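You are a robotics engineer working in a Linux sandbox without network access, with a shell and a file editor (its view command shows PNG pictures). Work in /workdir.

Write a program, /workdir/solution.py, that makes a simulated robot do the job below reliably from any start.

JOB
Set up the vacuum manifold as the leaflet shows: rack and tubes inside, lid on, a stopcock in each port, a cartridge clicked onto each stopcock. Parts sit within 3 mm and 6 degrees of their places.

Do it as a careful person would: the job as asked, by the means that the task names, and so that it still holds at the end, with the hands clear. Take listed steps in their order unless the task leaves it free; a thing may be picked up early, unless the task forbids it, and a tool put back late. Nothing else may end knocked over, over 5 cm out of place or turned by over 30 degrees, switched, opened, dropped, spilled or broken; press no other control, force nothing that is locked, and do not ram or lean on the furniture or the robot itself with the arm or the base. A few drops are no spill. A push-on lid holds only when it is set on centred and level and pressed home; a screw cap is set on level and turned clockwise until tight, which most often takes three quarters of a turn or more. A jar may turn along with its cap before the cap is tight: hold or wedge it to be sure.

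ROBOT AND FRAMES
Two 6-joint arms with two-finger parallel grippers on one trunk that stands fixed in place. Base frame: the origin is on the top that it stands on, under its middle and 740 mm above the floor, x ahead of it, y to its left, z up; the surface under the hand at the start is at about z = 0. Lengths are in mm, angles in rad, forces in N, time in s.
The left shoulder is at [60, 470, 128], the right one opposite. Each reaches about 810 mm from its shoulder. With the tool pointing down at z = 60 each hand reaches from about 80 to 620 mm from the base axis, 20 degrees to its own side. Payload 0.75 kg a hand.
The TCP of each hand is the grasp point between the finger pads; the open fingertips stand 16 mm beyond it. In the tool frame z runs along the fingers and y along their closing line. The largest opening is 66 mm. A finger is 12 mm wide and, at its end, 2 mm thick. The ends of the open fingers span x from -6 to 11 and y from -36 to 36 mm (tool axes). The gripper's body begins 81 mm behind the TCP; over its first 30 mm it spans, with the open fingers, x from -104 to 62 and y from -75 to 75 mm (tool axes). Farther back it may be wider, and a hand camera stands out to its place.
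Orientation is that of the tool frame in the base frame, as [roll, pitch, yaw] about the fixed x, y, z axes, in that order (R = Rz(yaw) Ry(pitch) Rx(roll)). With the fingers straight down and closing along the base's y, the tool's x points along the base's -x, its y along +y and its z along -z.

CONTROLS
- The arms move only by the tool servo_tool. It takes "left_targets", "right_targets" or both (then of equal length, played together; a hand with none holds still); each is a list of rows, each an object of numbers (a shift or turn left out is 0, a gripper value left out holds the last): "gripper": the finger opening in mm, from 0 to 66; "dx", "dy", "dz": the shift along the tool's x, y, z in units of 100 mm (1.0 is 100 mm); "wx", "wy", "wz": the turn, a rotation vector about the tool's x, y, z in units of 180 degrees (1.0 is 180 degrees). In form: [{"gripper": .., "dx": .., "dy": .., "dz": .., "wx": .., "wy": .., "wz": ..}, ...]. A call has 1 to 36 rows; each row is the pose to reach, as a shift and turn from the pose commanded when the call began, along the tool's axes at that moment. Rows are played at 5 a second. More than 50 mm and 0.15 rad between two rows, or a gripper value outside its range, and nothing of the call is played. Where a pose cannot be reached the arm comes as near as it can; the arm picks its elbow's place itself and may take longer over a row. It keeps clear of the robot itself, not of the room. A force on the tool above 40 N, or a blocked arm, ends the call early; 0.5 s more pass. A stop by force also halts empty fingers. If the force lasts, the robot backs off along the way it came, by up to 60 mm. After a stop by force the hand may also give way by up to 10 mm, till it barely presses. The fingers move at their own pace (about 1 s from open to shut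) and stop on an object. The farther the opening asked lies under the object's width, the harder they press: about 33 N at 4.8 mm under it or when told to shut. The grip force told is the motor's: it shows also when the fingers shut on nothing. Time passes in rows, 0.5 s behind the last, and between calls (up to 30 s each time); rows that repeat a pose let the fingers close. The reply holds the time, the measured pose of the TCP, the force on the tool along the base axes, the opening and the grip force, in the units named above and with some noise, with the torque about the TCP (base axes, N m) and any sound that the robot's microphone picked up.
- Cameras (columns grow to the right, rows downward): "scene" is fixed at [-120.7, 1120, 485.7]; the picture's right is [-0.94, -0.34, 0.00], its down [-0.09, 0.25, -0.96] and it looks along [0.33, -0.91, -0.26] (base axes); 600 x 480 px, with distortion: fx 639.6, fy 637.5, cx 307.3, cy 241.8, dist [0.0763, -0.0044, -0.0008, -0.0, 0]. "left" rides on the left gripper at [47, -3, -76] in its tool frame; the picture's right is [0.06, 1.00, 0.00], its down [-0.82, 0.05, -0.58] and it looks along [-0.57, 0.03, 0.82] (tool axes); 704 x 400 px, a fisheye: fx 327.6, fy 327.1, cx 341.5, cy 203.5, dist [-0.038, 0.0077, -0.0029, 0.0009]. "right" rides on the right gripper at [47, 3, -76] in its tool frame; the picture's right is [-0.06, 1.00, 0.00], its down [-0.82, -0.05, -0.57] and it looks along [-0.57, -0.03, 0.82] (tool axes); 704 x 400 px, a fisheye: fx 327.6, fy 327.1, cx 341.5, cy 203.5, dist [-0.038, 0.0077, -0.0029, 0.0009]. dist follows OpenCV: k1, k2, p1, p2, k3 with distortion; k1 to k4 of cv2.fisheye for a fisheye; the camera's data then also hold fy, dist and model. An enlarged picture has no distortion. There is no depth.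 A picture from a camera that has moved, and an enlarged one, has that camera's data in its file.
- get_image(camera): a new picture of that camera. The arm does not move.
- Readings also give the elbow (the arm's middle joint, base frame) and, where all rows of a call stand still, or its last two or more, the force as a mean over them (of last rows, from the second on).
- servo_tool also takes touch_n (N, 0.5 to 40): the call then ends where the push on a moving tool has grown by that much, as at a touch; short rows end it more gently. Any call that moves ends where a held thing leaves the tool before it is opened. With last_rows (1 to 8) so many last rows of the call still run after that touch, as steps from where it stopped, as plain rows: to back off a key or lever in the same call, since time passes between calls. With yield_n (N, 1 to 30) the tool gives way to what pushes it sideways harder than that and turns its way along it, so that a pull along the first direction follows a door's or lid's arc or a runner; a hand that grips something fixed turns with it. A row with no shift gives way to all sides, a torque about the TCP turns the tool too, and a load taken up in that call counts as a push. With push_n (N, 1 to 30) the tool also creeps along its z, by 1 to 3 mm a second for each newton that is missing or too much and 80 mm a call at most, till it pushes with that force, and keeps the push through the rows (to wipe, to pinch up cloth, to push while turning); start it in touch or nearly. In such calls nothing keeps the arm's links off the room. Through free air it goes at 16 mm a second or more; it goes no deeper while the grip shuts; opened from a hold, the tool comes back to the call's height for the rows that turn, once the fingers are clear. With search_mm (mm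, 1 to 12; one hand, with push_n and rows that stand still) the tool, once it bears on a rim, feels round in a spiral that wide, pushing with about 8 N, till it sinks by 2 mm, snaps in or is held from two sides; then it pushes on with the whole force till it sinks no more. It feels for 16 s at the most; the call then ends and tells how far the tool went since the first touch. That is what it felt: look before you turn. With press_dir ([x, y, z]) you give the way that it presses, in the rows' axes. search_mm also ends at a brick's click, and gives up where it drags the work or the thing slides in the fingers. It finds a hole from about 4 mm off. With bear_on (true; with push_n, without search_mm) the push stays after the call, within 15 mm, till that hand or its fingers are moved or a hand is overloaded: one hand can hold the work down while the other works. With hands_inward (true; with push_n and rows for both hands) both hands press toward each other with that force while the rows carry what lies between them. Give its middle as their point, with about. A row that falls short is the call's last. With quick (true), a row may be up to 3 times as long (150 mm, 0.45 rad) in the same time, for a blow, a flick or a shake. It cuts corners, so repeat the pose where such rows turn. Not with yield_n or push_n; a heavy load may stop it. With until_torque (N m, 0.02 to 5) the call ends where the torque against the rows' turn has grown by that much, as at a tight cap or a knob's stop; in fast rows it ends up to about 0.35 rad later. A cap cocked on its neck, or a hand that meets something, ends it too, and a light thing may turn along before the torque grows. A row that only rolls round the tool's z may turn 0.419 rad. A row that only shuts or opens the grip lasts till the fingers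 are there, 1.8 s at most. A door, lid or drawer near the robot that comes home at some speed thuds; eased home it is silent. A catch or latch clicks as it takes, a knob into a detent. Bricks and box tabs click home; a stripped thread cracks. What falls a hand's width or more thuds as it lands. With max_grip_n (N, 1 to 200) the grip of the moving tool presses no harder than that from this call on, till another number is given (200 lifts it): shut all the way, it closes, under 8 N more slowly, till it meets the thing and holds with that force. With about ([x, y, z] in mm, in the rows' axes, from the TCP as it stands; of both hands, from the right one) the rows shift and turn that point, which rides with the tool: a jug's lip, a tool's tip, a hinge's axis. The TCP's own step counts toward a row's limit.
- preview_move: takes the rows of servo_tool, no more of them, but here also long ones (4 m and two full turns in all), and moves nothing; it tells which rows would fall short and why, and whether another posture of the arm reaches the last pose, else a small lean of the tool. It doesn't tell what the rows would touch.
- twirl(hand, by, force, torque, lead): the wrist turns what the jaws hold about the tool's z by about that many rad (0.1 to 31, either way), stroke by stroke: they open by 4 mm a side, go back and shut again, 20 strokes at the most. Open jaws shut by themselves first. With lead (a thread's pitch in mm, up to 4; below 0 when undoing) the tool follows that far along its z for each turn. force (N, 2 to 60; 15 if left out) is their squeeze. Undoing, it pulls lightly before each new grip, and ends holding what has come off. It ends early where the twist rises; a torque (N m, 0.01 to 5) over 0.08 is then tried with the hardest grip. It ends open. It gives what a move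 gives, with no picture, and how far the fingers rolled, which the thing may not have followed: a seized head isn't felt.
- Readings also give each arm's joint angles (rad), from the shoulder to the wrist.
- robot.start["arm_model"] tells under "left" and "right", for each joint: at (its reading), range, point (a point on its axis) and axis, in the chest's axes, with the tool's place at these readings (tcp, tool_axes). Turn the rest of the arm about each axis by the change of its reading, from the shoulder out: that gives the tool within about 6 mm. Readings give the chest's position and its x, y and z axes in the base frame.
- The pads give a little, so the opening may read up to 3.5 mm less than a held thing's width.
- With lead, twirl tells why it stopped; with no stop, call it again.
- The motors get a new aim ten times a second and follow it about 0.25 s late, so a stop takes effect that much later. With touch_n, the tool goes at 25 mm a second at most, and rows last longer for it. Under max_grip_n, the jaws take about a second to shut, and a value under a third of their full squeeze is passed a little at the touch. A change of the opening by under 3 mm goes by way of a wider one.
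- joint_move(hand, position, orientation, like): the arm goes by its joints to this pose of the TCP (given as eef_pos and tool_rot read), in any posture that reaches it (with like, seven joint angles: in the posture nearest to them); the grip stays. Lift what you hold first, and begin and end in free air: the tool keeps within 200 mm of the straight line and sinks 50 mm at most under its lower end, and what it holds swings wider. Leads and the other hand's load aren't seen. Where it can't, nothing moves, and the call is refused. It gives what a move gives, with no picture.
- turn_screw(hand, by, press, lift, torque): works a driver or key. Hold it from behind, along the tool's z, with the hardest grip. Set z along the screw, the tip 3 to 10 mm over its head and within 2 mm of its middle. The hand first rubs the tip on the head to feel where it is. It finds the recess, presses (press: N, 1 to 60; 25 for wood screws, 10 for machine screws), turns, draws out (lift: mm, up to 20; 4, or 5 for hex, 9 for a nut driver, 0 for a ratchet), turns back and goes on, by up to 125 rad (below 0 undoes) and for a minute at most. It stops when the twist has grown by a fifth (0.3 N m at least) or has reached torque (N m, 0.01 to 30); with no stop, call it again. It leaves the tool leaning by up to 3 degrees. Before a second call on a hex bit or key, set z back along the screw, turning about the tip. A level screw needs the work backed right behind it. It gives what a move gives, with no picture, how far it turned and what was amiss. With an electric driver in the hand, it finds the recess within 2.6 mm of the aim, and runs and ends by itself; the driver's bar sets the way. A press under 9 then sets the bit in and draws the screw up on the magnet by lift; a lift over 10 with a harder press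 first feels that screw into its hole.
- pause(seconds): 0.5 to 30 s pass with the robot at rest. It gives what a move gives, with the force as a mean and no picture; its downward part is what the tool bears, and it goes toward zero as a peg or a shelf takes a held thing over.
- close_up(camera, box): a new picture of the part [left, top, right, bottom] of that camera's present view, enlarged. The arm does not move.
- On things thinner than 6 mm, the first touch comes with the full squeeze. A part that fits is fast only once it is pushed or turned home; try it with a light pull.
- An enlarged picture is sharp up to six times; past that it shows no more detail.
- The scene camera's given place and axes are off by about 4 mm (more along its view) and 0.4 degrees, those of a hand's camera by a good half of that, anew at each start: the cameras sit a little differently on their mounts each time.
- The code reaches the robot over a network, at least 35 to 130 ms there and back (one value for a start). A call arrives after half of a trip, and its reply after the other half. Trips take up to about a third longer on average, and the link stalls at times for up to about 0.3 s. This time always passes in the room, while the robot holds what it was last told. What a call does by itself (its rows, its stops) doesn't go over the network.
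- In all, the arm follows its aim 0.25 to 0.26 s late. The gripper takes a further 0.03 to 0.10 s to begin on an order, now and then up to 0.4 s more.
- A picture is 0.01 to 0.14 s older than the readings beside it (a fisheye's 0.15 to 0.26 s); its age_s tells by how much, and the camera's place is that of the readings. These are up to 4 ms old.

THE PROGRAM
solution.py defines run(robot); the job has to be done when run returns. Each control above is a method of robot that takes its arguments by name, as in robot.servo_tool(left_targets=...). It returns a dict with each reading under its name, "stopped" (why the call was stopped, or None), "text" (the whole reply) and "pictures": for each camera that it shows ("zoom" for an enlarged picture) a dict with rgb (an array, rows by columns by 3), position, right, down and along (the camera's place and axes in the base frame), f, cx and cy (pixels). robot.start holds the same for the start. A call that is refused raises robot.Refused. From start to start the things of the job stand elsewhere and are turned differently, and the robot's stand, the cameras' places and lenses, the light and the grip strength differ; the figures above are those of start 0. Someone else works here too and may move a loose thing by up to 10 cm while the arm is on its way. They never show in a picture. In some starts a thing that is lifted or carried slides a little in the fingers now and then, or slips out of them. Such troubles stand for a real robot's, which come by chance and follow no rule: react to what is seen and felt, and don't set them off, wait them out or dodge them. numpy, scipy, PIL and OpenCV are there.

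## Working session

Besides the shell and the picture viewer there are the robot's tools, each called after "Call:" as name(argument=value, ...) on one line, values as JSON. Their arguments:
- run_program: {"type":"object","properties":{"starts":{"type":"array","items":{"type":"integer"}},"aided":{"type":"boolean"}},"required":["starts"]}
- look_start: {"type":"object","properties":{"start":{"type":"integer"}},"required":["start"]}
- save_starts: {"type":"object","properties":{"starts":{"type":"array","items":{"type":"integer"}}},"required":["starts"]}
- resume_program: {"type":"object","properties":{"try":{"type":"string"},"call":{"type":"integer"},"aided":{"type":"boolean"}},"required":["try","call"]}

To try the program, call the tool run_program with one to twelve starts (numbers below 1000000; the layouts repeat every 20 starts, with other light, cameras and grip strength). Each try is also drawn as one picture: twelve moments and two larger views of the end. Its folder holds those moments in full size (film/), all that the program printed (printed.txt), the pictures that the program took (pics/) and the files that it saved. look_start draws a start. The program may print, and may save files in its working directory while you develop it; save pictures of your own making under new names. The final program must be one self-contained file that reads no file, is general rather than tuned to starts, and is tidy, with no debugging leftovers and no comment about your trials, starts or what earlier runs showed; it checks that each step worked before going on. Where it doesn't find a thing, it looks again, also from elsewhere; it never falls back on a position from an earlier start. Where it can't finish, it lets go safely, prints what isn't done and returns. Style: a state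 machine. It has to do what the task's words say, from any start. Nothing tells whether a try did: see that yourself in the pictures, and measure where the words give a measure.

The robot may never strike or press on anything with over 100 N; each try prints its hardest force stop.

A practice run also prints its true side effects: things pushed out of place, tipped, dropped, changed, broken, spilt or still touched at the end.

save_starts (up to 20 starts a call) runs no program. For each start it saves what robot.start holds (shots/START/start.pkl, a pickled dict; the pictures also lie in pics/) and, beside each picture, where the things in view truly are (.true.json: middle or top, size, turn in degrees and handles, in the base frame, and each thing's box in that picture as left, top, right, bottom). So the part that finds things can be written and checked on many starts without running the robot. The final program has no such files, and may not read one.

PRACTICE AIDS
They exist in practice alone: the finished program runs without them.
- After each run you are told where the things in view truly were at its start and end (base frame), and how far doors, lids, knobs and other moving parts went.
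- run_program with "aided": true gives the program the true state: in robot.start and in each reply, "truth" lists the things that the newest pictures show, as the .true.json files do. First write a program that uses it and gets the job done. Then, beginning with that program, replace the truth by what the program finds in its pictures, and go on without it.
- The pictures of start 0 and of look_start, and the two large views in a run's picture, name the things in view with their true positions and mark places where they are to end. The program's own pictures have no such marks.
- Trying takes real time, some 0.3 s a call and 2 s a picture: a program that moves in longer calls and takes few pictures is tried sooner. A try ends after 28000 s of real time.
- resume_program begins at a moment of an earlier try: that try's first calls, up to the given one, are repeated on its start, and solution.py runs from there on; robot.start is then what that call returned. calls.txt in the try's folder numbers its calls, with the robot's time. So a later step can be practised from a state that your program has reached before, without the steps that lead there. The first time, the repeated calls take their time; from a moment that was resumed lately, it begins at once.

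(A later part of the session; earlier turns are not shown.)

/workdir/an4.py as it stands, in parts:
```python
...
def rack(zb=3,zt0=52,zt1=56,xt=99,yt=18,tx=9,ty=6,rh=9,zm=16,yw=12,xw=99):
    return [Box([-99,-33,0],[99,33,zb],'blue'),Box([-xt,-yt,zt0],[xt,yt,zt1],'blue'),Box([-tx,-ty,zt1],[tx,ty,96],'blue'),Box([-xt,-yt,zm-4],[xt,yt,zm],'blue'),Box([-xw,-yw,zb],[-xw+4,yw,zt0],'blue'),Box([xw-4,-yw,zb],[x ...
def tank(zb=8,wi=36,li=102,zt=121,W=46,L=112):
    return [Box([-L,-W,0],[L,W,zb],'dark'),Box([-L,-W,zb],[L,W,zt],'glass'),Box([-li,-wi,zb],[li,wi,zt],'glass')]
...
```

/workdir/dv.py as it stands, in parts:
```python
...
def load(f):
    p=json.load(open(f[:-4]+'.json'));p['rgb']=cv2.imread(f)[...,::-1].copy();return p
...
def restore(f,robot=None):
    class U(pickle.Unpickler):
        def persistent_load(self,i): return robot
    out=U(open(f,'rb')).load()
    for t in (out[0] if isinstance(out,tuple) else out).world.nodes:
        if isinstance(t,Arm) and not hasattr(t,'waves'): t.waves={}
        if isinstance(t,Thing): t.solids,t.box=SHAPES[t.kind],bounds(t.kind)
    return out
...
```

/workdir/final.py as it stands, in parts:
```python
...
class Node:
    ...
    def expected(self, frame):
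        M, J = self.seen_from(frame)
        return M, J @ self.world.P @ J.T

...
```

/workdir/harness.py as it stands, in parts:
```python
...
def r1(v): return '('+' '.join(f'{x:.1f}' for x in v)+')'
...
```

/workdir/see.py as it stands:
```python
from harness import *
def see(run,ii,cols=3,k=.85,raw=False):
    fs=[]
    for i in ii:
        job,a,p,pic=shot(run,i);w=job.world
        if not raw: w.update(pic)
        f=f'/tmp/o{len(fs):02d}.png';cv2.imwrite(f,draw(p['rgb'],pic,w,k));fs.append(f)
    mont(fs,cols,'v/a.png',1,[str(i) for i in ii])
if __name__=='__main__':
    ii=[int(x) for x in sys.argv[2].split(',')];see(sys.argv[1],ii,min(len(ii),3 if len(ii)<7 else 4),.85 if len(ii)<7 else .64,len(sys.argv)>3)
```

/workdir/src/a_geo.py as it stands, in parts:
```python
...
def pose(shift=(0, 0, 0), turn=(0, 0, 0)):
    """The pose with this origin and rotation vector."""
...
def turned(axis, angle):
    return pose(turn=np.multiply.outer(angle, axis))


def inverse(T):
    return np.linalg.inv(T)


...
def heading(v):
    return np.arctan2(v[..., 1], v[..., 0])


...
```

Call:
run_program(starts=[106,109,110,111,112,113,114,115], aided=true)

```text
start 106: the program ran to its end; ended at 2434 s after 965 calls; force stops 0; side effects: none; picture: runs/033_start106/film.png
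truly, at the start (base frame, mm): vacuum tank middle [484.0, -46.0, 61.0], turned 101.0 degrees; collection rack middle [302.0, 215.0, 52.0], turned -89.0 degrees; collection tube middle [416.0, 278.0, 49.0], turned -89.0 degrees; collection tube middle [417.0, 216.0, 49.0], turned -89.0 degrees; collection tube middle [418.0, 154.0, 49.0], turned -89.0 degrees; collection tube middle [501.0, 279.0, 49.0], turned -89.0 degrees; collection tube middle [502.0, 217.0, 49.0], turned -89.0 degrees; collection tube middle [503.0, 155.0, 49.0], turned -89.0 degrees; manifold lid middle [328.0, -335.0, 24.0], turned 93.0 degrees; stopcock middle [361.0, -151.0, 19.0], turned -26.0 degrees; stopcock middle [226.0, -312.0, 19.0], turned 136.0 degrees; stopcock middle [467.0, -519.0, 19.0], turned 177.0 degrees; stopcock middle [195.0, -265.0, 19.0], turned -150.0 degrees; stopcock middle [502.0, -538.0, 19.0], turned 3.0 degrees; stopcock middle [563.0, -460.0, 19.0], turned -105.0 degrees; extraction cartridge middle [322.0, -122.0, 9.0], turned -176.0 degrees
truly, at the end (base frame, mm): vacuum tank middle [484.0, -46.0, 61.0], turned 101.0 degrees; collection rack middle [476.0, -44.0, 63.0], turned 101.0 degrees; collection tube middle [492.0, -126.0, 64.0], turned 179.0 degrees; collection tube middle [472.0, -22.0, 64.0], turned 0.0 degrees; collection tube middle [486.0, -95.0, 64.0], turned -50.0 degrees; collection tube middle [466.0, 7.0, 64.0], turned 81.0 degrees; collection tube middle [461.0, 37.0, 64.0], turned 154.0 degrees; collection tube middle [479.0, -66.0, 64.0], turned -59.0 degrees; manifold lid middle [474.0, -48.0, 134.0], turned -79.0 degrees; stopcock middle [462.0, 33.0, 151.0], turned 100.0 degrees; stopcock middle [473.0, -26.0, 151.0], turned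 99.0 degrees; stopcock middle [482.0, -69.0, 151.0], turned 100.0 degrees; stopcock middle [468.0, 4.0, 151.0], turned 100.0 degrees; stopcock middle [493.0, -128.0, 151.0], turned 102.0 degrees; stopcock middle [487.0, -98.0, 151.0], turned 101.0 degrees; extraction cartridge middle [465.0, 3.0, 198.0], turned -97.0 degrees
cpu 577 [1, 6, 1, 6, 5] troubles 1

start 109: the program ran to its end; ended at 2296 s after 808 calls; force stops 0; side effects: none; picture: runs/033_start109/film.png
truly, at the start (base frame, mm): vacuum tank middle [240.0, -11.0, 61.0], turned -67.0 degrees; collection rack middle [198.0, 261.0, 52.0], turned -89.0 degrees; collection tube middle [313.0, 324.0, 49.0], turned -89.0 degrees; collection tube middle [313.0, 262.0, 49.0], turned -89.0 degrees; collection tube middle [314.0, 200.0, 49.0], turned -89.0 degrees; collection tube middle [398.0, 325.0, 49.0], turned -89.0 degrees; collection tube middle [398.0, 263.0, 49.0], turned -89.0 degrees; collection tube middle [399.0, 201.0, 49.0], turned -89.0 degrees; manifold lid middle [195.0, -280.0, 24.0], turned -90.0 degrees; stopcock middle [546.0, -286.0, 19.0], turned -16.0 degrees; stopcock middle [466.0, -465.0, 19.0], turned -73.0 degrees; stopcock middle [358.0, 12.0, 19.0], turned -1.0 degrees; stopcock middle [432.0, -175.0, 9.0], turned -77.0 degrees; stopcock middle [274.0, -282.0, 23.0], turned 64.0 degrees; stopcock middle [367.0, -72.0, 19.0], turned -144.0 degrees; extraction cartridge middle [277.0, -237.0, 12.0], turned 145.0 degrees
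truly, at the end (base frame, mm): vacuum tank middle [240.0, -11.0, 61.0], turned -67.0 degrees; collection rack middle [250.0, -6.0, 63.0], turned -67.0 degrees; collection tube middle [231.0, 42.0, 64.0], turned -157.0 degrees; collection tube middle [219.0, 69.0, 64.0], turned -157.0 degrees; collection tube middle [270.0, -54.0, 64.0], turned -157.0 degrees; collection tube middle [282.0, -82.0, 64.0], turned -157.0 degrees; collection tube middle [259.0, -27.0, 64.0], turned -157.0 degrees; collection tube middle [242.0, 13.0, 64.0], turned -157.0 degrees; manifold lid middle [249.0, -6.0, 134.0], turned -67.0 degrees; stopcock middle [265.0, -56.0, 151.0], turned -65.0 degrees; stopcock middle [225.0, 40.0, 151.0], turned -65.0 degrees; stopcock middle [213.0, 68.0, 151.0], turned -69.0 degrees; stopcock middle [254.0, -28.0, 151.0], turned -66.0 degrees; stopcock middle [237.0, 13.0, 151.0], turned -69.0 degrees; stopcock middle [278.0, -83.0, 151.0], turned -67.0 degrees; extraction cartridge middle [217.0, 69.0, 198.0], turned -76.0 degrees
cpu 628 [1, 6, 1, 6, 6] troubles 3

start 110: the program ran to its end; ended at 1795 s after 705 calls; force stops 0; side effects: none; picture: runs/033_start110/film.png
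truly, at the start (base frame, mm): vacuum tank middle [335.0, -5.0, 61.0], turned -90.0 degrees; collection rack middle [191.0, 291.0, 52.0], turned -99.0 degrees; collection tube middle [314.0, 333.0, 49.0], turned -99.0 degrees; collection tube middle [304.0, 272.0, 49.0], turned -99.0 degrees; collection tube middle [294.0, 211.0, 49.0], turned -99.0 degrees; collection tube middle [398.0, 320.0, 49.0], turned -99.0 degrees; collection tube middle [388.0, 258.0, 49.0], turned -99.0 degrees; collection tube middle [378.0, 197.0, 49.0], turned -99.0 degrees; manifold lid middle [245.0, -280.0, 24.0], turned -90.0 degrees; stopcock middle [490.0, -343.0, 23.0], turned -118.0 degrees; stopcock middle [248.0, 44.0, 19.0], turned 92.0 degrees; stopcock middle [97.0, -59.0, 19.0], turned -159.0 degrees; stopcock middle [319.0, -482.0, 19.0], turned 83.0 degrees; stopcock middle [563.0, -253.0, 19.0], turned 58.0 degrees; stopcock middle [476.0, -272.0, 23.0], turned 107.0 degrees; extraction cartridge middle [406.0, -141.0, 8.0], turned -90.0 degrees
truly, at the end (base frame, mm): vacuum tank middle [335.0, -5.0, 61.0], turned -90.0 degrees; collection rack middle [345.0, -4.0, 63.0], turned 90.0 degrees; collection tube middle [344.0, 19.0, 64.0], turned 180.0 degrees; collection tube middle [344.0, 48.0, 64.0], turned -180.0 degrees; collection tube middle [345.0, -56.0, 64.0], turned -144.0 degrees; collection tube middle [344.0, -86.0, 64.0], turned 0.0 degrees; collection tube middle [345.0, -26.0, 64.0], turned 132.0 degrees; collection tube middle [345.0, 79.0, 64.0], turned 180.0 degrees; manifold lid middle [345.0, -5.0, 134.0], turned 90.0 degrees; stopcock middle [342.0, -27.0, 151.0], turned -88.0 degrees; stopcock middle [341.0, 47.0, 151.0], turned -89.0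 degrees; stopcock middle [341.0, 77.0, 151.0], turned -91.0 degrees; stopcock middle [342.0, 17.0, 151.0], turned -89.0 degrees; stopcock middle [342.0, -57.0, 151.0], turned -90.0 degrees; stopcock middle [341.0, -87.0, 151.0], turned -90.0 degrees; extraction cartridge middle [345.0, -87.0, 198.0], turned -127.0 degrees
cpu 404 [1, 6, 1, 6, 6] troubles 0

start 111: the program ran to its end; ended at 1890 s after 730 calls; force stops 0; side effects: none; picture: runs/033_start111/film.png
truly, at the start (base frame, mm): vacuum tank middle [335.0, -5.0, 61.0], turned -90.0 degrees; collection rack middle [184.0, 254.0, 52.0], turned -108.0 degrees; collection tube middle [306.0, 318.0, 49.0], turned -93.0 degrees; collection tube middle [303.0, 256.0, 49.0], turned -93.0 degrees; collection tube middle [299.0, 194.0, 49.0], turned -93.0 degrees; collection tube middle [391.0, 313.0, 49.0], turned -93.0 degrees; collection tube middle [387.0, 251.0, 49.0], turned -93.0 degrees; collection tube middle [384.0, 189.0, 49.0], turned -93.0 degrees; manifold lid middle [245.0, -280.0, 24.0], turned -90.0 degrees; stopcock middle [414.0, -243.0, 23.0], turned 127.0 degrees; stopcock middle [176.0, 76.0, 19.0], turned -139.0 degrees; stopcock middle [333.0, -148.0, 19.0], turned -128.0 degrees; stopcock middle [477.0, -92.0, 19.0], turned 8.0 degrees; stopcock middle [407.0, -143.0, 19.0], turned -112.0 degrees; stopcock middle [499.0, -382.0, 23.0], turned -167.0 degrees; extraction cartridge middle [216.0, -74.0, 9.0], turned -119.0 degrees
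truly, at the end (base frame, mm): vacuum tank middle [335.0, -5.0, 61.0], turned -90.0 degrees; collection rack middle [344.0, -4.0, 63.0], turned 90.0 degrees; collection tube middle [345.0, 18.0, 64.0], turned 179.0 degrees; collection tube middle [345.0, 78.0, 64.0], turned 156.0 degrees; collection tube middle [344.0, 47.0, 64.0], turned -160.0 degrees; collection tube middle [344.0, -87.0, 64.0], turned 0.0 degrees; collection tube middle [345.0, -57.0, 64.0], turned -170.0 degrees; collection tube middle [345.0, -27.0, 64.0], turned 170.0 degrees; manifold lid middle [346.0, -6.0, 134.0], turned 90.0 degrees; stopcock middle [342.0, -88.0, 151.0], turned -90.0 degrees; stopcock middle [342.0, 76.0, 151.0], turned -90.0 degrees; stopcock middle [342.0, -28.0, 151.0], turned -90.0 degrees; stopcock middle [342.0, 46.0, 151.0], turned -90.0 degrees; stopcock middle [342.0, 16.0, 151.0], turned -91.0 degrees; stopcock middle [342.0, -58.0, 151.0], turned -89.0 degrees; extraction cartridge middle [346.0, -28.0, 198.0], turned -105.0 degrees
cpu 495 [1, 6, 1, 6, 6] troubles 0

start 112: the program ran to its end; ended at 2302 s after 923 calls; force stops 0; side effects: none; picture: runs/033_start112/film.png
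truly, at the start (base frame, mm): vacuum tank middle [290.0, -43.0, 61.0], turned 16.0 degrees; collection rack middle [181.0, 186.0, 52.0], turned -85.0 degrees; collection tube middle [289.0, 259.0, 49.0], turned -85.0 degrees; collection tube middle [295.0, 197.0, 49.0], turned -85.0 degrees; collection tube middle [301.0, 136.0, 49.0], turned -85.0 degrees; collection tube middle [374.0, 267.0, 49.0], turned -85.0 degrees; collection tube middle [380.0, 205.0, 49.0], turned -85.0 degrees; collection tube middle [386.0, 144.0, 49.0], turned -85.0 degrees; manifold lid middle [245.0, -330.0, 24.0], turned -90.0 degrees; stopcock middle [561.0, -531.0, 19.0], turned 140.0 degrees; stopcock middle [518.0, -344.0, 19.0], turned 115.0 degrees; stopcock middle [395.0, -164.0, 19.0], turned -117.0 degrees; stopcock middle [403.0, -411.0, 23.0], turned -147.0 degrees; stopcock middle [97.0, -283.0, 19.0], turned 34.0 degrees; stopcock middle [256.0, -502.0, 19.0], turned 48.0 degrees; extraction cartridge middle [316.0, -323.0, 13.0], turned 11.0 degrees
truly, at the end (base frame, mm): vacuum tank middle [290.0, -43.0, 61.0], turned 16.0 degrees; collection rack middle [287.0, -34.0, 63.0], turned 16.0 degrees; collection tube middle [209.0, -57.0, 64.0], turned -74.0 degrees; collection tube middle [238.0, -49.0, 64.0], turned -94.0 degrees; collection tube middle [337.0, -20.0, 64.0], turned -75.0 degrees; collection tube middle [366.0, -13.0, 64.0], turned -85.0 degrees; collection tube middle [309.0, -29.0, 64.0], turned -75.0 degrees; collection tube middle [266.0, -40.0, 64.0], turned -74.0 degrees; manifold lid middle [288.0, -34.0, 134.0], turned -164.0 degrees; stopcock middle [310.0, -32.0, 151.0], turned 16.0 degrees; stopcock middle [339.0, -24.0, 151.0],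 turned 16.0 degrees; stopcock middle [210.0, -60.0, 151.0], turned 16.0 degrees; stopcock middle [268.0, -44.0, 151.0], turned 14.0 degrees; stopcock middle [239.0, -52.0, 151.0], turned 15.0 degrees; stopcock middle [368.0, -16.0, 151.0], turned 18.0 degrees; extraction cartridge middle [209.0, -55.0, 198.0], turned -55.0 degrees
cpu 560 [1, 6, 1, 6, 6] troubles 5

start 113: the program ran to its end; ended at 1799 s after 689 calls; force stops 0; side effects: none; picture: runs/033_start113/film.png
truly, at the start (base frame, mm): vacuum tank middle [322.0, 14.0, 61.0], turned -94.0 degrees; collection rack middle [250.0, 270.0, 52.0], turned -90.0 degrees; collection tube middle [365.0, 332.0, 49.0], turned -90.0 degrees; collection tube middle [365.0, 270.0, 49.0], turned -90.0 degrees; collection tube middle [365.0, 208.0, 49.0], turned -90.0 degrees; collection tube middle [450.0, 332.0, 49.0], turned -90.0 degrees; collection tube middle [450.0, 270.0, 49.0], turned -90.0 degrees; collection tube middle [450.0, 208.0, 49.0], turned -90.0 degrees; manifold lid middle [245.0, -280.0, 24.0], turned -90.0 degrees; stopcock middle [249.0, -142.0, 19.0], turned 177.0 degrees; stopcock middle [314.0, -199.0, 23.0], turned -32.0 degrees; stopcock middle [205.0, -18.0, 19.0], turned -165.0 degrees; stopcock middle [330.0, -235.0, 23.0], turned -166.0 degrees; stopcock middle [431.0, -46.0, 19.0], turned 41.0 degrees; stopcock middle [663.0, -280.0, 19.0], turned 76.0 degrees; extraction cartridge middle [537.0, -303.0, 9.0], turned 2.0 degrees
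truly, at the end (base frame, mm): vacuum tank middle [322.0, 14.0, 61.0], turned -94.0 degrees; collection rack middle [332.0, 13.0, 63.0], turned -94.0 degrees; collection tube middle [331.0, -9.0, 64.0], turned -5.0 degrees; collection tube middle [334.0, 35.0, 64.0], turned 175.0 degrees; collection tube middle [336.0, 66.0, 64.0], turned -165.0 degrees; collection tube middle [325.0, -69.0, 64.0], turned -174.0 degrees; manifold lid middle [333.0, 13.0, 134.0], turned 86.0 degrees; stopcock middle [331.0, 35.0, 151.0], turned -93.0 degrees; stopcock middle [325.0, -39.0, 151.0], turned -94.0 degrees; stopcock middle [333.0, 65.0, 151.0], turned -93.0 degrees; stopcock middle [323.0, -69.0, 151.0], turned -95.0 degrees; stopcock middle [328.0, -9.0, 151.0], turned -95.0 degrees; stopcock middle [336.0, 95.0, 151.0], turned -95.0 degrees; extraction cartridge middle [329.0, -39.0, 198.0], turned 48.0 degrees; extraction cartridge middle [335.0, 35.0, 198.0], turned -149.0 degrees; extraction cartridge middle [337.0, 65.0, 198.0], turned -172.0 degrees
cpu 473 [1, 6, 1, 6, 6] troubles 0

start 114: the program ran to its end; ended at 1671 s after 634 calls; force stops 0; side effects: none; picture: runs/033_start114/film.png
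truly, at the start (base frame, mm): vacuum tank middle [266.0, -11.0, 61.0], turned 166.0 degrees; collection rack middle [180.0, 247.0, 52.0], turned -85.0 degrees; collection tube middle [290.0, 318.0, 49.0], turned -85.0 degrees; collection tube middle [295.0, 256.0, 49.0], turned -85.0 degrees; collection tube middle [300.0, 195.0, 49.0], turned -85.0 degrees; collection tube middle [374.0, 325.0, 49.0], turned -85.0 degrees; collection tube middle [380.0, 264.0, 49.0], turned -85.0 degrees; collection tube middle [385.0, 202.0, 49.0], turned -85.0 degrees; manifold lid middle [245.0, -280.0, 24.0], turned -90.0 degrees; stopcock middle [285.0, -435.0, 19.0], turned -139.0 degrees; stopcock middle [417.0, -144.0, 19.0], turned 127.0 degrees; stopcock middle [487.0, -20.0, 19.0], turned -136.0 degrees; stopcock middle [391.0, -193.0, 23.0], turned -7.0 degrees; stopcock middle [521.0, -343.0, 19.0], turned 34.0 degrees; stopcock middle [392.0, -250.0, 11.0], turned -144.0 degrees; extraction cartridge middle [86.0, -225.0, 9.0], turned -122.0 degrees
truly, at the end (base frame, mm): vacuum tank middle [266.0, -11.0, 61.0], turned 166.0 degrees; collection rack middle [264.0, -21.0, 63.0], turned -14.0 degrees; collection tube middle [244.0, -17.0, 64.0], turned -105.0 degrees; collection tube middle [184.0, -2.0, 64.0], turned 45.0 degrees; collection tube middle [213.0, -8.0, 64.0], turned -135.0 degrees; collection tube middle [314.0, -35.0, 64.0], turned -93.0 degrees; collection tube middle [345.0, -41.0, 64.0], turned -115.0 degrees; collection tube middle [286.0, -26.0, 64.0], turned 75.0 degrees; manifold lid middle [264.0, -21.0, 134.0], turned -15.0 degrees; stopcock middle [345.0, -38.0, 151.0], turned 165.0 degrees; stopcock middle [316.0, -30.0, 151.0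], turned 166.0 degrees; stopcock middle [244.0, -11.0, 151.0], turned 164.0 degrees; stopcock middle [215.0, -3.0, 151.0], turned 166.0 degrees; stopcock middle [186.0, 4.0, 151.0], turned 163.0 degrees; stopcock middle [286.0, -23.0, 151.0], turned 167.0 degrees; extraction cartridge middle [243.0, -15.0, 198.0], turned -68.0 degrees
cpu 394 [1, 6, 1, 6, 6] troubles 0

start 115: the program ran to its end; ended at 1690 s after 652 calls; force stops 0; side effects: none; picture: runs/033_start115/film.png
truly, at the start (base frame, mm): vacuum tank middle [253.0, -53.0, 61.0], turned -176.0 degrees; collection rack middle [243.0, 207.0, 52.0], turned 97.0 degrees; collection tube middle [359.0, 275.0, 49.0], turned -93.0 degrees; collection tube middle [355.0, 213.0, 49.0], turned -93.0 degrees; collection tube middle [352.0, 151.0, 49.0], turned -93.0 degrees; collection tube middle [444.0, 270.0, 49.0], turned -93.0 degrees; collection tube middle [440.0, 208.0, 49.0], turned -93.0 degrees; collection tube middle [436.0, 146.0, 49.0], turned -93.0 degrees; manifold lid middle [278.0, -313.0, 24.0], turned -90.0 degrees; stopcock middle [365.0, -379.0, 23.0], turned 17.0 degrees; stopcock middle [474.0, -252.0, 23.0], turned 171.0 degrees; stopcock middle [406.0, -56.0, 19.0], turned -87.0 degrees; stopcock middle [669.0, -334.0, 19.0], turned -140.0 degrees; extraction cartridge middle [476.0, -40.0, 9.0], turned 19.0 degrees; extraction cartridge middle [611.0, -378.0, 9.0], turned -7.0 degrees; extraction cartridge middle [354.0, -301.0, 13.0], turned 30.0 degrees
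truly, at the end (base frame, mm): vacuum tank middle [253.0, -53.0, 61.0], turned -176.0 degrees; collection rack middle [253.0, -63.0, 63.0], turned -176.0 degrees; collection tube middle [275.0, -62.0, 64.0], turned 84.0 degrees; collection tube middle [305.0, -60.0, 64.0], turned -116.0 degrees; collection tube middle [202.0, -68.0, 64.0], turned -86.0 degrees; collection tube middle [334.0, -56.0, 64.0], turned 64.0 degrees; collection tube middle [231.0, -66.0, 64.0], turned 94.0 degrees; collection tube middle [171.0, -70.0, 64.0], turned -86.0 degrees; manifold lid middle [254.0, -63.0, 134.0], turned 3.0 degrees; stopcock middle [172.0, -64.0, 151.0], turned -178.0 degrees; stopcock middle [336.0, -54.0, 151.0], turned -178.0 degrees; stopcock middle [232.0, -61.0, 151.0], turned -177.0 degrees; stopcock middle [306.0, -56.0, 151.0], turned -176.0 degrees; stopcock middle [275.0, -58.0, 151.0], turned -178.0 degrees; stopcock middle [202.0, -63.0, 151.0], turned -180.0 degrees; extraction cartridge middle [276.0, -62.0, 198.0], turned -95.0 degrees
cpu 404 [1, 6, 1, 6, 6] troubles 0
```

View /workdir/runs/033_start110/film.png

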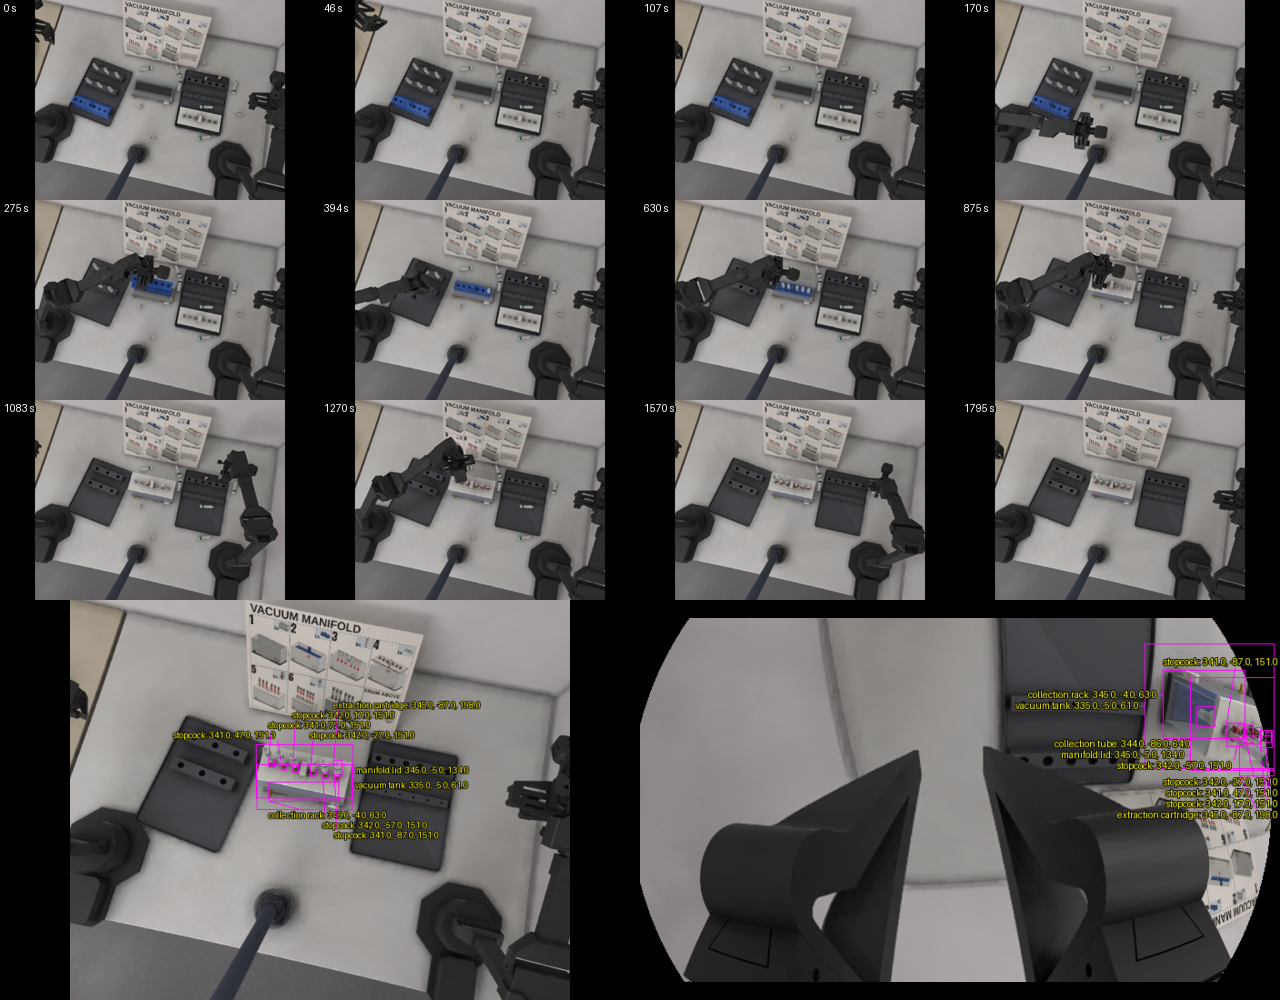

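```bash
cd /workdir; for s in 106 109 110 111 112 113 114 115; do echo == $s; grep -n '!!\|STOP\|Trace' runs/033_start$s/log.txt | cut -c1-110; done; ls runs/033_start110 runs/033_start110/film
```

```text
== 106
419:!! the cartridge did not go in
433:!! miss: the cartridge did not show where it was
513:!! not done: 1 of 1 rack(s) not seen in place
514:!! not done: 1 of 6 stopcock(s) not seen in place
515:!! not done: 1 of 6 cartridge(s) not seen in place
== 109
224:!! miss: the stopcock did not show where it was
298:!! the cartridge did not go in
314:!! the cartridge did not go in
330:!! the cartridge did not go in
346:!! the cartridge did not go in
362:!! the cartridge did not go in
372:!! miss: the cartridge did not show where it was
378:!! miss: the cartridge did not show where it was
390:!! the cartridge did not go in
394:!! the cartridge did not go in
== 110
253:!! the cartridge did not go in
== 111
298:!! the lid did not go in
704:!! the cartridge did not go in
782:!! the cartridge did not go in
== 112
26:!! miss: the rack did not show where it was
130:!! the lid did not go in
134:!! the lid did not go in
138:!! the lid did not go in
139:!! jammed: taking it out for a new approach
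146:!! the lid did not go in
150:!! the lid did not go in
154:!! the lid did not go in
155:!! jammed: taking it out for a new approach
162:!! the lid did not go in
166:!! the lid did not go in
170:!! the lid did not go in
171:!! jammed: taking it out for a new approach
270:!! the stopcock did not go in
308:!! the cartridge did not go in
312:!! the cartridge did not go in
328:!! the cartridge did not go in
384:!! miss: the cartridge did not show where it was
396:!! the cartridge did not go in
412:!! not done: 1 of 1 rack(s) not seen in place
== 113
224:!! the cartridge did not go in
303:!! the cartridge did not go in
== 114
228:!! the tube did not go in
607:!! the cartridge did not go in
== 115
runs/033_start110:
calls.txt
film
film.png
log.txt
pics
printed.txt
solution.py
st
world.pkl

runs/033_start110/film:
00_0s.png
01_46s.png
02_107s.png
03_170s.png
04_275s.png
05_394s.png
06_630s.png
07_875s.png
08_1083s.png
09_1270s.png
10_1570s.png
11_1795s.png
```

```bash
cd /workdir; grep -v TEXT runs/033_start106/log.txt | sed -n '14,60p' | cut -c1-170; python - <<'E'
import pickle
print(pickle.load(open('/workdir/runs/033_start106/st/t040.pkl','rb'))[:2])
E
```

```text
c40 p16 135s search 
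c44 p18 142s search cartr+9 tank+8 lid+9
c46 p19 148s search stopc+8
c48 p20 148s search 
FOUND [1, 1, 1, 1, 1, 1, 6, 6, 5]
c48 p20 148s choose 
c48 p20 154s inspect tank+7 pT+8 stopc+9 lid+9 leafl+7
c50 p21 154s choose 
c50 p21 159s inspect tank+7 leafl+7
c52 p22 159s choose == rack at (307.3 216.3 51.6) left cost 2.3 tilt 0 seat (182.9 -27.6 0.5) RELAY 
c52 p22 174s approach (0.9 0.9 70.6)(-0.2 0.4 0.2) gap 23.2 rack+10
c57 p23 177s close_in (0.1 0.0 24.9)(0.0 0.0 0.0) gap 23.2 rack+9
c59 p24 182s grasp (0.1 0.0 0.5)(-0.0 -0.1 0.0) gap 13.0 
c61 p24 186s lift (0.8 0.2 0.3)(-0.1 -0.1 -0.1) gap 13.0 rack*+9
c63 p25 191s carry (-2.0 0.2 17.5)(0.2 0.2 -0.3) rack*+9
c65 p26 195s lay (1.0 -0.7 0.8)(-0.2 -0.0 0.1) 
c66 p26 199s release (1.1 -1.4 0.8)(-0.4 -0.1 0.1) 
c68 p26 199s check (1.2 -0.4 -0.2)(-0.1 -0.2 -0.0) rack+9
c69 p27 199s choose == rack at (183.9 -27.9 48.3) right cost 7.2 tilt 28 seat (0.0 0.0 14.5) 
c69 p27 213s approach (1.3 0.6 70.9)(-0.2 -0.3 -0.3) gap 26.3 rack+8
c74 p28 215s close_in (0.7 0.8 24.7)(-0.2 -0.3 -0.1) gap 26.3 rack+9
c76 p29 221s grasp (0.7 -0.5 -0.5)(0.4 0.1 0.0) gap 15.2 
c78 p29 225s lift (1.2 0.0 -0.9)(0.1 -0.2 0.1) gap 15.2 rack*+9
c80 p30 238s carry (1.4 0.3 124.5)(-0.1 0.1 0.3) rack*+9 tank+8 rack*+8 tank+7 rack*+9
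c86 p33 241s align (1.0 -0.5 116.1)(-0.1 -0.1 -0.0) rack*+9
c88 p34 256s insert (1.1 -1.0 1.4)(-0.1 -0.1 0.1) 
c91 p34 258s press (1.4 -0.6 0.6)(0.1 -0.8 1.0) rack*+8 tank+7
c94 p35 265s release (2.6 -1.9 1.6)(-0.1 -1.1 1.2) 
c96 p35 265s check (1.8 -0.5 0.8)(-0.0 -0.8 0.9) rack+8 tank+7 leafl+6
c97 p36 265s choose == tube at (507.3 278.0 48.7) left cost 9.3 tilt 45 seat (22.0 0.0 4.0) 
c97 p36 282s approach (-0.5 2.4 71.6)(0.1 -0.1 -0.2) gap 25.4 tube+9
c102 p37 285s close_in (1.1 0.6 25.1)(-0.0 0.1 -0.1) gap 25.4 tube+9
c104 p38 290s grasp (0.6 -0.6 -0.2)(0.1 -0.1 -0.4) gap 14.4 
c106 p38 294s lift (0.8 -0.6 -0.0)(0.1 -0.1 -0.4) gap 14.4 tube*+9
c108 p39 305s carry (1.4 1.8 68.5)(0.6 0.6 0.2) tube*+9 tank+7 rack+10
c111 p40 309s align (0.6 -0.6 59.7)(0.0 0.3 -0.2) tube*+9 tank+7
c113 p41 320s insert (1.2 -0.3 1.2)(0.0 -0.1 -0.1) 
c116 p41 323s press (-0.8 -0.8 0.3)(0.1 0.8 -0.3) tube*+9 rack+9 tank+7
c119 p42 329s release (-1.4 -1.0 0.3)(-0.0 0.9 -0.4) 
c121 p42 329s check (-1.9 -0.6 -0.4)(-0.0 0.7 -0.4) rack+10 tank+7 tube+9
c122 p43 329s choose == tube at (480.9 -66.3 63.8) right cost 10.0 tilt 30 seat (-82.0 0.0 4.0) 
c122 p43 345s approach (4.4 -1.7 70.0)(-0.4 0.4 -0.2) gap 26.1 rack+10 tank+7 tube+10
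c127 p44 348s close_in (1.6 -0.0 24.9)(-0.2 0.1 -0.0) gap 26.1 rack+8 tube+10 tank+6
c129 p45 353s grasp (-1.4 -0.2 -0.1)(0.2 -0.2 -0.0) gap 14.7 
c131 p45 359s lift (-2.7 0.5 -0.6)(-0.2 -1.9 0.2) gap 14.7 tube*+8 tank+8 rack+10
c133 p46 365s carry (-5.3 0.1 67.2)(-0.2 -0.5 0.8) tube*+7 rack+8 tank+6
c135 p47 370s align (2.7 -1.3 62.2)(-0.1 -0.0 -0.3) tube*+6 rack+8 tank+6
[{'name': 'vacuum tank', 'centre': [484.0, -46.0, 61.0], 'size': [224.0, 112.0, 121.0], 'yaw': 101.0, 'tilt': 0, 'foot_top_z': [0.0, 121.0]}, {'name': 'collection rack', 'centre': [474.0, -45.0, 63.0], 'size': [198.0, 66.0, 96.0], 'yaw': 101.0, 'tilt': 0, 'foot_top_z': [15.0, 111.0]}]
```

```bash
cd /workdir; cat > ev.py <<'E'
"estimate against truth, through a run: rack in tank"
from harness import *
def tp(t,k):
    R=turned(Z,t['yaw']*DEG);return pose(t['centre'])@R@pose((0,10*(k=='tank'),0))
def trace(run,i0=0,i1=999,step=1):
    last={}
    for i in range(i0,i1):
        f=f'runs/{run}/st/t{i:03d}.pkl';g=f'runs/{run}/st/p{i+1:03d}.pkl'
        if not os.path.exists(g): break
        if os.path.exists(f):
            for t in pickle.load(open(f,'rb')): last[t['name']]=t
        if i%step: continue
        job=restore(g)[0];w=job.world;tank,rack=w.the('tank'),w.the('rack')
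        if not tank or 'vacuum tank' not in last: continue
        T=tp(last['vacuum tank'],'tank');o=f'{i} tank err {r1((inverse(T)@tank.pose)[:3,3]+(0,0,61))} {(heading((inverse(T)@tank.pose)[:3,0]))/DEG:.1f}'
        if rack and rack.seat:
            M,S=rack.expected(tank);o+=f' rack est {r1(M[:3,3]-(0,0,14.5))} sd {r1(np.sqrt(np.diag(S))[:3])} true {r1((inverse(T)@tp(last["collection rack"],"rack"))[:2,3])}'
        print(o)
if __name__=='__main__': trace(sys.argv[1],*map(int,sys.argv[2:]))
E
python ev.py 033_start106 20 125 4; grep -v TEXT runs/033_start106/log.txt | grep -n "== \|inspect" | sed -n '1,30p' | cut -c1-130
```

```text
20 tank err (-0.2 -4.7 0.0) -0.7
24 tank err (-0.7 -4.2 0.0) -0.7
28 tank err (-0.6 -5.1 -0.0) -0.7
32 tank err (-0.6 -5.0 -0.0) -0.7
36 tank err (-0.4 -5.1 -0.1) -1.2 rack est (1.8 -0.5 0.8) sd (0.7 0.5 0.6) true (2.9 -0.4)
40 tank err (-0.8 -5.0 -0.2) -0.9 rack est (2.6 0.4 1.3) sd (0.4 0.3 0.4) true (2.9 -0.4)
44 tank err (-1.1 -4.4 -0.3) -0.6 rack est (2.6 0.2 0.7) sd (0.2 0.1 0.2) true (2.9 -0.4)
48 tank err (-0.2 -4.1 0.0) -0.9 rack est (2.6 1.8 1.3) sd (0.3 0.4 0.4) true (3.3 1.6)
52 tank err (0.1 -3.5 -0.3) -0.7 rack est (2.6 1.8 1.0) sd (0.2 0.3 0.3) true (3.1 0.6)
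56 tank err (-2.3 -3.8 -0.3) -0.6 rack est (2.4 1.1 0.6) sd (0.2 0.2 0.2) true (1.9 -0.2)
60 tank err (-0.4 -5.0 -0.0) -0.7 rack est (2.3 0.8 0.3) sd (0.2 0.1 0.2) true (1.9 -0.2)
64 tank err (-1.4 -3.4 0.1) -0.5 rack est (0.2 0.4 0.4) sd (0.3 0.3 0.4) true (0.9 0.0)
68 tank err (-1.4 -3.3 0.1) -0.5 rack est (0.2 0.4 0.5) sd (0.2 0.2 0.3) true (0.9 0.0)
72 tank err (-1.4 -3.1 -0.1) -0.5 rack est (0.2 0.5 0.6) sd (0.2 0.1 0.2) true (0.9 0.0)
76 tank err (-1.4 -3.4 -0.2) -0.5 rack est (0.8 0.8 0.2) sd (0.5 0.3 0.4) true (0.9 0.0)
80 tank err (-1.4 -3.4 -0.2) -0.5 rack est (2.2 -0.9 -0.1) sd (0.3 0.3 0.4) true (1.7 -1.2)
84 tank err (-1.2 -3.4 -0.4) -0.5 rack est (1.7 0.5 -0.6) sd (0.4 0.3 0.4) true (1.7 -1.2)
88 tank err (-1.3 -2.3 -0.5) -0.3 rack est (4.6 1.6 0.0) sd (0.4 0.4 0.4) true (2.9 -0.4)
92 tank err (-1.2 -2.5 -0.5) -0.5 rack est (4.4 0.3 0.4) sd (0.3 0.2 0.3) true (2.9 -0.4)
96 tank err (-2.2 -2.0 -1.2) -0.4 rack est (4.2 0.2 0.3) sd (0.2 0.1 0.2) true (2.9 -0.4)
100 tank err (-2.2 -1.8 -1.1) -0.3 rack est (4.1 0.2 0.2) sd (0.2 0.1 0.2) true (2.9 -0.4)
104 tank err (-2.4 -2.0 -0.9) -0.3 rack est (4.5 0.4 -0.3) sd (0.4 0.2 0.4) true (2.9 -0.4)
108 tank err (-1.3 -2.7 -1.0) -0.4 rack est (4.4 0.4 -0.2) sd (0.3 0.2 0.4) true (2.9 -0.4)
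112 tank err (-1.2 -2.7 -1.1) -0.4 rack est (4.8 0.0 -0.2) sd (0.4 0.3 0.5) true (2.9 -0.4)
116 tank err (-1.2 -2.2 -1.1) -0.5 rack est (4.4 -1.1 -0.2) sd (0.8 0.3 0.5) true (2.5 -2.3)
120 tank err (-1.6 -1.1 -1.2) -0.6 rack est (3.7 -2.4 -0.5) sd (0.4 0.2 0.4) true (2.5 -2.3)
124 tank err (-1.5 -1.5 -1.1) -0.7 rack est (2.8 -2.3 0.3) sd (0.3 0.3 0.4) true (3.5 -2.5)
20:c48 p20 154s inspect tank+7 pT+8 stopc+9 lid+9 leafl+7
22:c50 p21 159s inspect tank+7 leafl+7
23:c52 p22 159s choose == rack at (307.3 216.3 51.6) left cost 2.3 tilt 0 seat (182.9 -27.6 0.5) RELAY 
32:c69 p27 199s choose == rack at (183.9 -27.9 48.3) right cost 7.2 tilt 28 seat (0.0 0.0 14.5) 
43:c97 p36 265s choose == tube at (507.3 278.0 48.7) left cost 9.3 tilt 45 seat (22.0 0.0 4.0) 
54:c122 p43 329s choose == tube at (480.9 -66.3 63.8) right cost 10.0 tilt 30 seat (-82.0 0.0 4.0) 
67:c150 p51 400s choose == tube at (507.7 215.1 48.4) left cost 10.5 tilt 45 seat (22.0 0.0 4.0) 
78:c174 p58 462s choose == tube at (481.3 -68.6 63.7) right cost 11.0 tilt 30 seat (-82.0 0.0 4.0) 
89:c199 p66 530s choose == tube at (422.0 276.4 48.5) left cost 11.1 tilt 45 seat (22.0 0.0 4.0) 
100:c223 p73 587s choose == tube at (480.9 -69.5 63.8) right cost 5.4 tilt 15 seat (82.0 0.0 4.0) 
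115:c255 p82 668s choose == tube at (493.8 -129.3 64.1) right cost 6.6 tilt 15 seat (82.0 0.0 4.0) 
117:c258 p83 675s choose == tube at (507.6 152.9 48.1) left cost 11.4 tilt 45 seat (22.0 0.0 4.0) 
130:c286 p91 751s choose == tube at (423.3 153.9 49.8) right cost 10.1 tilt 45 seat (52.0 0.0 4.0) 
141:c310 p98 809s choose == tube at (422.2 214.5 48.6) left cost 5.6 tilt 30 seat (-22.0 0.0 4.0) 
153:c334 p105 871s inspect tank+7 rack+8 tube+9 tube+7 tube+9 tube+8 tube+9 tube+7 stopc+6 cartr-5(c0.5l0.4s0)
155:c337 p106 876s inspect tank-6(c0.5l0.5s1) rack+8 tube+9 tube+9 tube+8 tube+9 tube+9 tube+8 cartr+6 stopc+7 tT+8
156:c339 p107 876s choose == tube at (491.9 -127.6 63.3) right cost 4.5 tilt 15 seat (82.0 0.0 4.0) 
164:c356 p112 920s choose == tube at (487.4 -97.0 62.9) right cost 3.5 tilt 15 seat (52.0 0.0 4.0) 
176:c380 p119 969s choose == tube at (491.8 -128.3 62.6) right cost 4.6 tilt 15 seat (82.0 0.0 4.0) 
178:c383 p120 974s choose == tube at (462.9 32.8 63.8) right cost 10.3 tilt 30 seat (-82.0 0.0 4.0) 
186:c399 p125 1006s choose == lid at (329.9 -335.0 23.1) right cost 3.2 tilt 28 seat (0.0 0.0 114.0) 
197:c425 p134 1069s choose == stopcock at (469.3 -521.7 15.3) right cost 2.3 tilt 0 seat (19.0 -57.0 7.0) RELAY cpu7 
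208:c447 p141 1119s choose == lid at (477.4 -50.1 136.3) right cost 3.2 tilt 28 seat (0.0 0.0 114.0) 
220:c471 p148 1166s choose == stopcock at (362.9 -151.8 18.1) right cost 3.6 tilt 45 seat (82.0 0.0 18.8) cpu5 
235:c505 p157 1253s choose == stopcock at (195.1 -263.1 11.1) right cost 3.6 tilt 45 seat (52.0 0.0 18.8) 
250:c535 p166 1326s choose == stopcock at (470.7 1.9 150.9) right cost 3.6 tilt 45 seat (52.0 0.0 18.8) 
258:c551 p171 1358s choose == stopcock at (470.7 1.3 151.2) right cost 3.6 tilt 45 seat (52.0 0.0 18.8) 
266:c567 p176 1390s choose == stopcock at (465.1 29.9 152.6) left cost 3.6 tilt 45 seat (82.0 0.0 18.8) 
274:c584 p181 1435s choose == stopcock at (471.6 1.6 151.3) right cost 3.5 tilt 45 seat (52.0 0.0 18.8) 
282:c601 p186 1482s choose == stopcock at (226.2 -313.8 17.8) right cost 4.2 tilt 30 seat (22.0 0.0 18.8) 
```

```bash
cd /workdir; python ev.py 033_start112 18 110 5 | cut -c1-120; grep -v TEXT runs/033_start112/log.txt | sed -n '122,186p' | cut -c1-150
```

```text
20 tank err (-3.7 1.2 0.1) -0.3
25 tank err (-3.7 1.2 0.3) -0.9
30 tank err (-3.4 0.7 0.1) -0.9
35 tank err (-4.0 0.5 -0.2) -0.6 rack est (-0.3 0.0 0.5) sd (0.3 0.4 0.6) true (-0.1 0.4)
40 tank err (-4.5 0.4 -0.1) -0.5 rack est (0.3 -0.7 1.5) sd (0.4 0.4 0.6) true (-0.1 0.4)
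45 tank err (-4.3 0.9 -0.4) -0.4 rack est (-1.9 0.8 0.8) sd (0.3 0.3 0.5) true (-1.1 0.7)
50 tank err (-4.3 0.8 -0.4) -0.4 rack est (-1.7 0.9 0.2) sd (0.3 0.3 0.5) true (-1.1 0.7)
55 tank err (-4.3 0.6 -0.5) -0.4 rack est (-1.7 1.2 0.3) sd (0.2 0.2 0.4) true (-1.1 0.7)
60 tank err (-4.5 0.4 -0.5) -0.3 rack est (-1.7 1.1 0.3) sd (0.2 0.2 0.3) true (-1.1 0.7)
65 tank err (-4.6 0.4 -0.5) -0.3 rack est (-1.2 3.4 0.6) sd (0.4 0.2 0.4) true (-0.5 2.6)
70 tank err (-5.8 0.4 -0.8) -0.3 rack est (-1.3 3.2 -0.2) sd (0.4 0.4 0.5) true (0.4 2.4)
75 tank err (-5.7 0.5 -0.8) -0.3 rack est (0.2 3.3 0.0) sd (0.6 0.6 0.6) true (0.4 2.4)
80 tank err (-5.0 -0.6 -1.1) -0.4 rack est (-0.1 2.8 -0.2) sd (0.3 0.2 0.4) true (0.4 2.4)
85 tank err (-5.1 -0.4 -1.1) -0.4 rack est (-0.7 -0.5 0.2) sd (0.4 0.2 0.5) true (-0.4 -0.5)
90 tank err (-4.9 9.3 -1.2) -0.6 rack est (-0.7 -0.5 0.2) sd (0.4 0.2 0.5) true (-0.4 -0.5)
95 tank err (-4.9 9.3 -1.2) -0.6 rack est (-0.7 -0.5 0.2) sd (0.4 0.2 0.5) true (-0.4 -0.5)
100 tank err (-4.8 9.3 -1.2) -0.5 rack est (-0.7 -0.5 0.2) sd (0.4 0.2 0.5) true (-0.4 -0.5)
105 tank err (-4.8 9.2 -1.1) -0.5 rack est (-1.0 -10.9 0.4) sd (1.3 0.7 0.7) true (-0.4 -0.5)
c251 p85 661s choose == lid at (240.1 -331.3 23.9) right cost 2.8 tilt 0 seat (0.0 0.0 114.0) 
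c251 p85 672s approach (-0.2 1.9 68.7)(0.1 -0.2 0.2) gap 41.9 lid+9 cartr+9 cartr+7
c255 p86 675s close_in (-1.1 -0.9 25.2)(0.2 -0.2 -0.1) gap 41.9 lid+9 tank-5(c0.4l0.3s0) cartr+9
c257 p87 681s grasp (-0.2 -0.0 0.3)(0.1 -0.2 0.2) gap 31.4 
c259 p87 686s lift (-0.3 -0.2 0.6)(0.0 -0.1 0.0) gap 31.4 lid*+9 cartr+9 cartr+10 cartr+7
c261 p88 702s carry (-0.4 -3.0 23.1)(-0.4 -0.1 -0.1) cpu8 lid*+8 tank+10 lid*+8 lid*+8
c267 p91 705s align (0.2 -1.1 13.0)(-0.2 -0.1 -0.1) lid*+8
c269 p92 715s insert (0.4 0.9 5.7)(0.6 -0.5 0.1) 
!! the lid did not go in
c273 p92 715s jammed 
c273 p92 717s align (0.9 -0.2 15.6)(0.8 0.1 0.0) lid*+8
c275 p93 754s insert (-0.2 1.9 7.2)(0.9 -0.3 -0.1) 
!! the lid did not go in
c291 p93 754s jammed 
c291 p93 757s align (-0.5 -1.5 14.8)(-0.1 0.2 0.1) lid*+8
c293 p94 793s insert (0.2 0.5 6.0)(0.7 -0.4 0.0) 
!! the lid did not go in
!! jammed: taking it out for a new approach
c309 p94 793s jammed 
c309 p94 794s recover 
c310 p94 796s lift (-0.3 -0.4 6.9)(0.5 -0.6 0.2) gap 31.4 lid*+8
c312 p95 814s carry (-1.1 -1.1 24.8)(0.2 -0.0 0.0) cpu9 lid*+8 lid*+8 lid*+8 lid*+8 tank+8 lid*+8
c322 p100 817s align (-1.0 -2.5 12.7)(-0.4 0.2 0.0) lid*+8
c324 p101 854s insert (2.5 1.7 6.1)(0.6 -0.7 -0.2) 
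!! the lid did not go in
c340 p101 854s jammed 
c340 p101 856s align (-0.8 -2.0 13.5)(-0.2 0.2 -0.3) lid*+8
c342 p102 893s insert (-0.1 0.8 6.2)(0.6 -0.5 -0.0) 
!! the lid did not go in
c358 p102 893s jammed 
c358 p102 896s align (-0.3 -1.6 15.8)(-0.1 -0.1 -0.1) lid*+8
c360 p103 933s insert (2.1 0.1 6.2)(0.4 -0.6 0.1) 
!! the lid did not go in
!! jammed: taking it out for a new approach
c376 p103 933s jammed 
c376 p103 934s recover 
c377 p103 936s lift (-0.3 -0.4 6.9)(0.6 -0.7 0.2) gap 31.4 lid*+8
c379 p104 958s carry (2.5 -1.2 24.9)(0.2 -0.1 -0.4) cpu12 lid*+6 lid*+6 tank-5(c0.5l0.3s2) rack+9 tube+9 tube+9 tube+9 lid*+8 lid*+6 tube+10 rack+10 l
c389 p109 962s align (1.3 -2.7 15.8)(-0.0 -0.2 -0.3) lid*+8
c391 p110 998s insert (0.6 2.6 6.0)(0.7 -0.6 -0.2) 
!! the lid did not go in
c407 p110 998s jammed 
c407 p110 1000s align (-1.8 -2.4 14.4)(-0.4 0.3 -0.2) lid*+8
c409 p111 1038s insert (0.3 0.3 6.1)(0.8 -0.7 0.2) 
!! the lid did not go in
c425 p111 1038s jammed 
c425 p111 1040s align (-0.4 -1.9 16.4)(0.2 0.3 0.0) lid*+8
c427 p112 1077s insert (1.9 0.3 6.7)(0.4 -0.4 -0.0) 
!! the lid did not go in
!! jammed: taking it out for a new approach
c443 p112 1077s jammed 
c443 p112 1078s recover 
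c444 p112 1080s lift (-0.8 -0.6 6.8)(1.0 -1.3 0.2) gap 31.4 lid*+8
c446 p113 1089s carry (-0.1 -1.5 17.6)(-0.1 0.2 -0.1) lid*+8 cartr+9
c448 p114 1092s lay (0.7 0.9 0.5)(0.2 -0.2 -0.3) 
c449 p114 1097s release (1.0 1.2 0.5)(0.3 -0.3 -0.3) 
c451 p114 1097s check (-0.5 -0.2 -0.1)(-0.3 -0.0 -0.3) lid+9 cartr+9 cartr+6
c452 p115 1097s choose == lid at (240.6 -329.5 24.5) right cost 4.7 tilt 15 seat (0.0 0.0 114.0) 
c452 p115 1105s approach (-0.1 0.2 70.5)(-0.0 -0.2 -0.1) gap 41.3 lid+9 cartr+8 cartr+9
c456 p116 1108s close_in (-1.3 -1.6 25.8)(-0.1 -0.3 -0.2) gap 41.3 lid+9 cartr+10 cartr+8
c458 p117 1113s grasp (-0.0 0.0 0.4)(-0.1 0.1 -0.2) gap 31.9 
c460 p117 1118s lift (-1.1 -0.1 0.6)(-0.0 -0.1 -0.3) gap 31.9 lid*+9 cartr+9 cartr+8 cartr+8
c462 p118 1132s carry (-0.5 1.6 25.1)(0.0 0.3 -0.1) cpu6 lid*+8 tank+10 lid*+8 tank+9 lid*+8
c468 p121 1136s align (0.5 1.3 16.2)(0.1 -0.0 -0.0) lid*+8
c470 p122 1145s insert (-1.3 -0.0 2.6)(0.0 -0.1 0.0) 
```

```bash
cd /workdir; python see.py 033_start112 88,89,90,99,118,119
```

```text
(no output)
```

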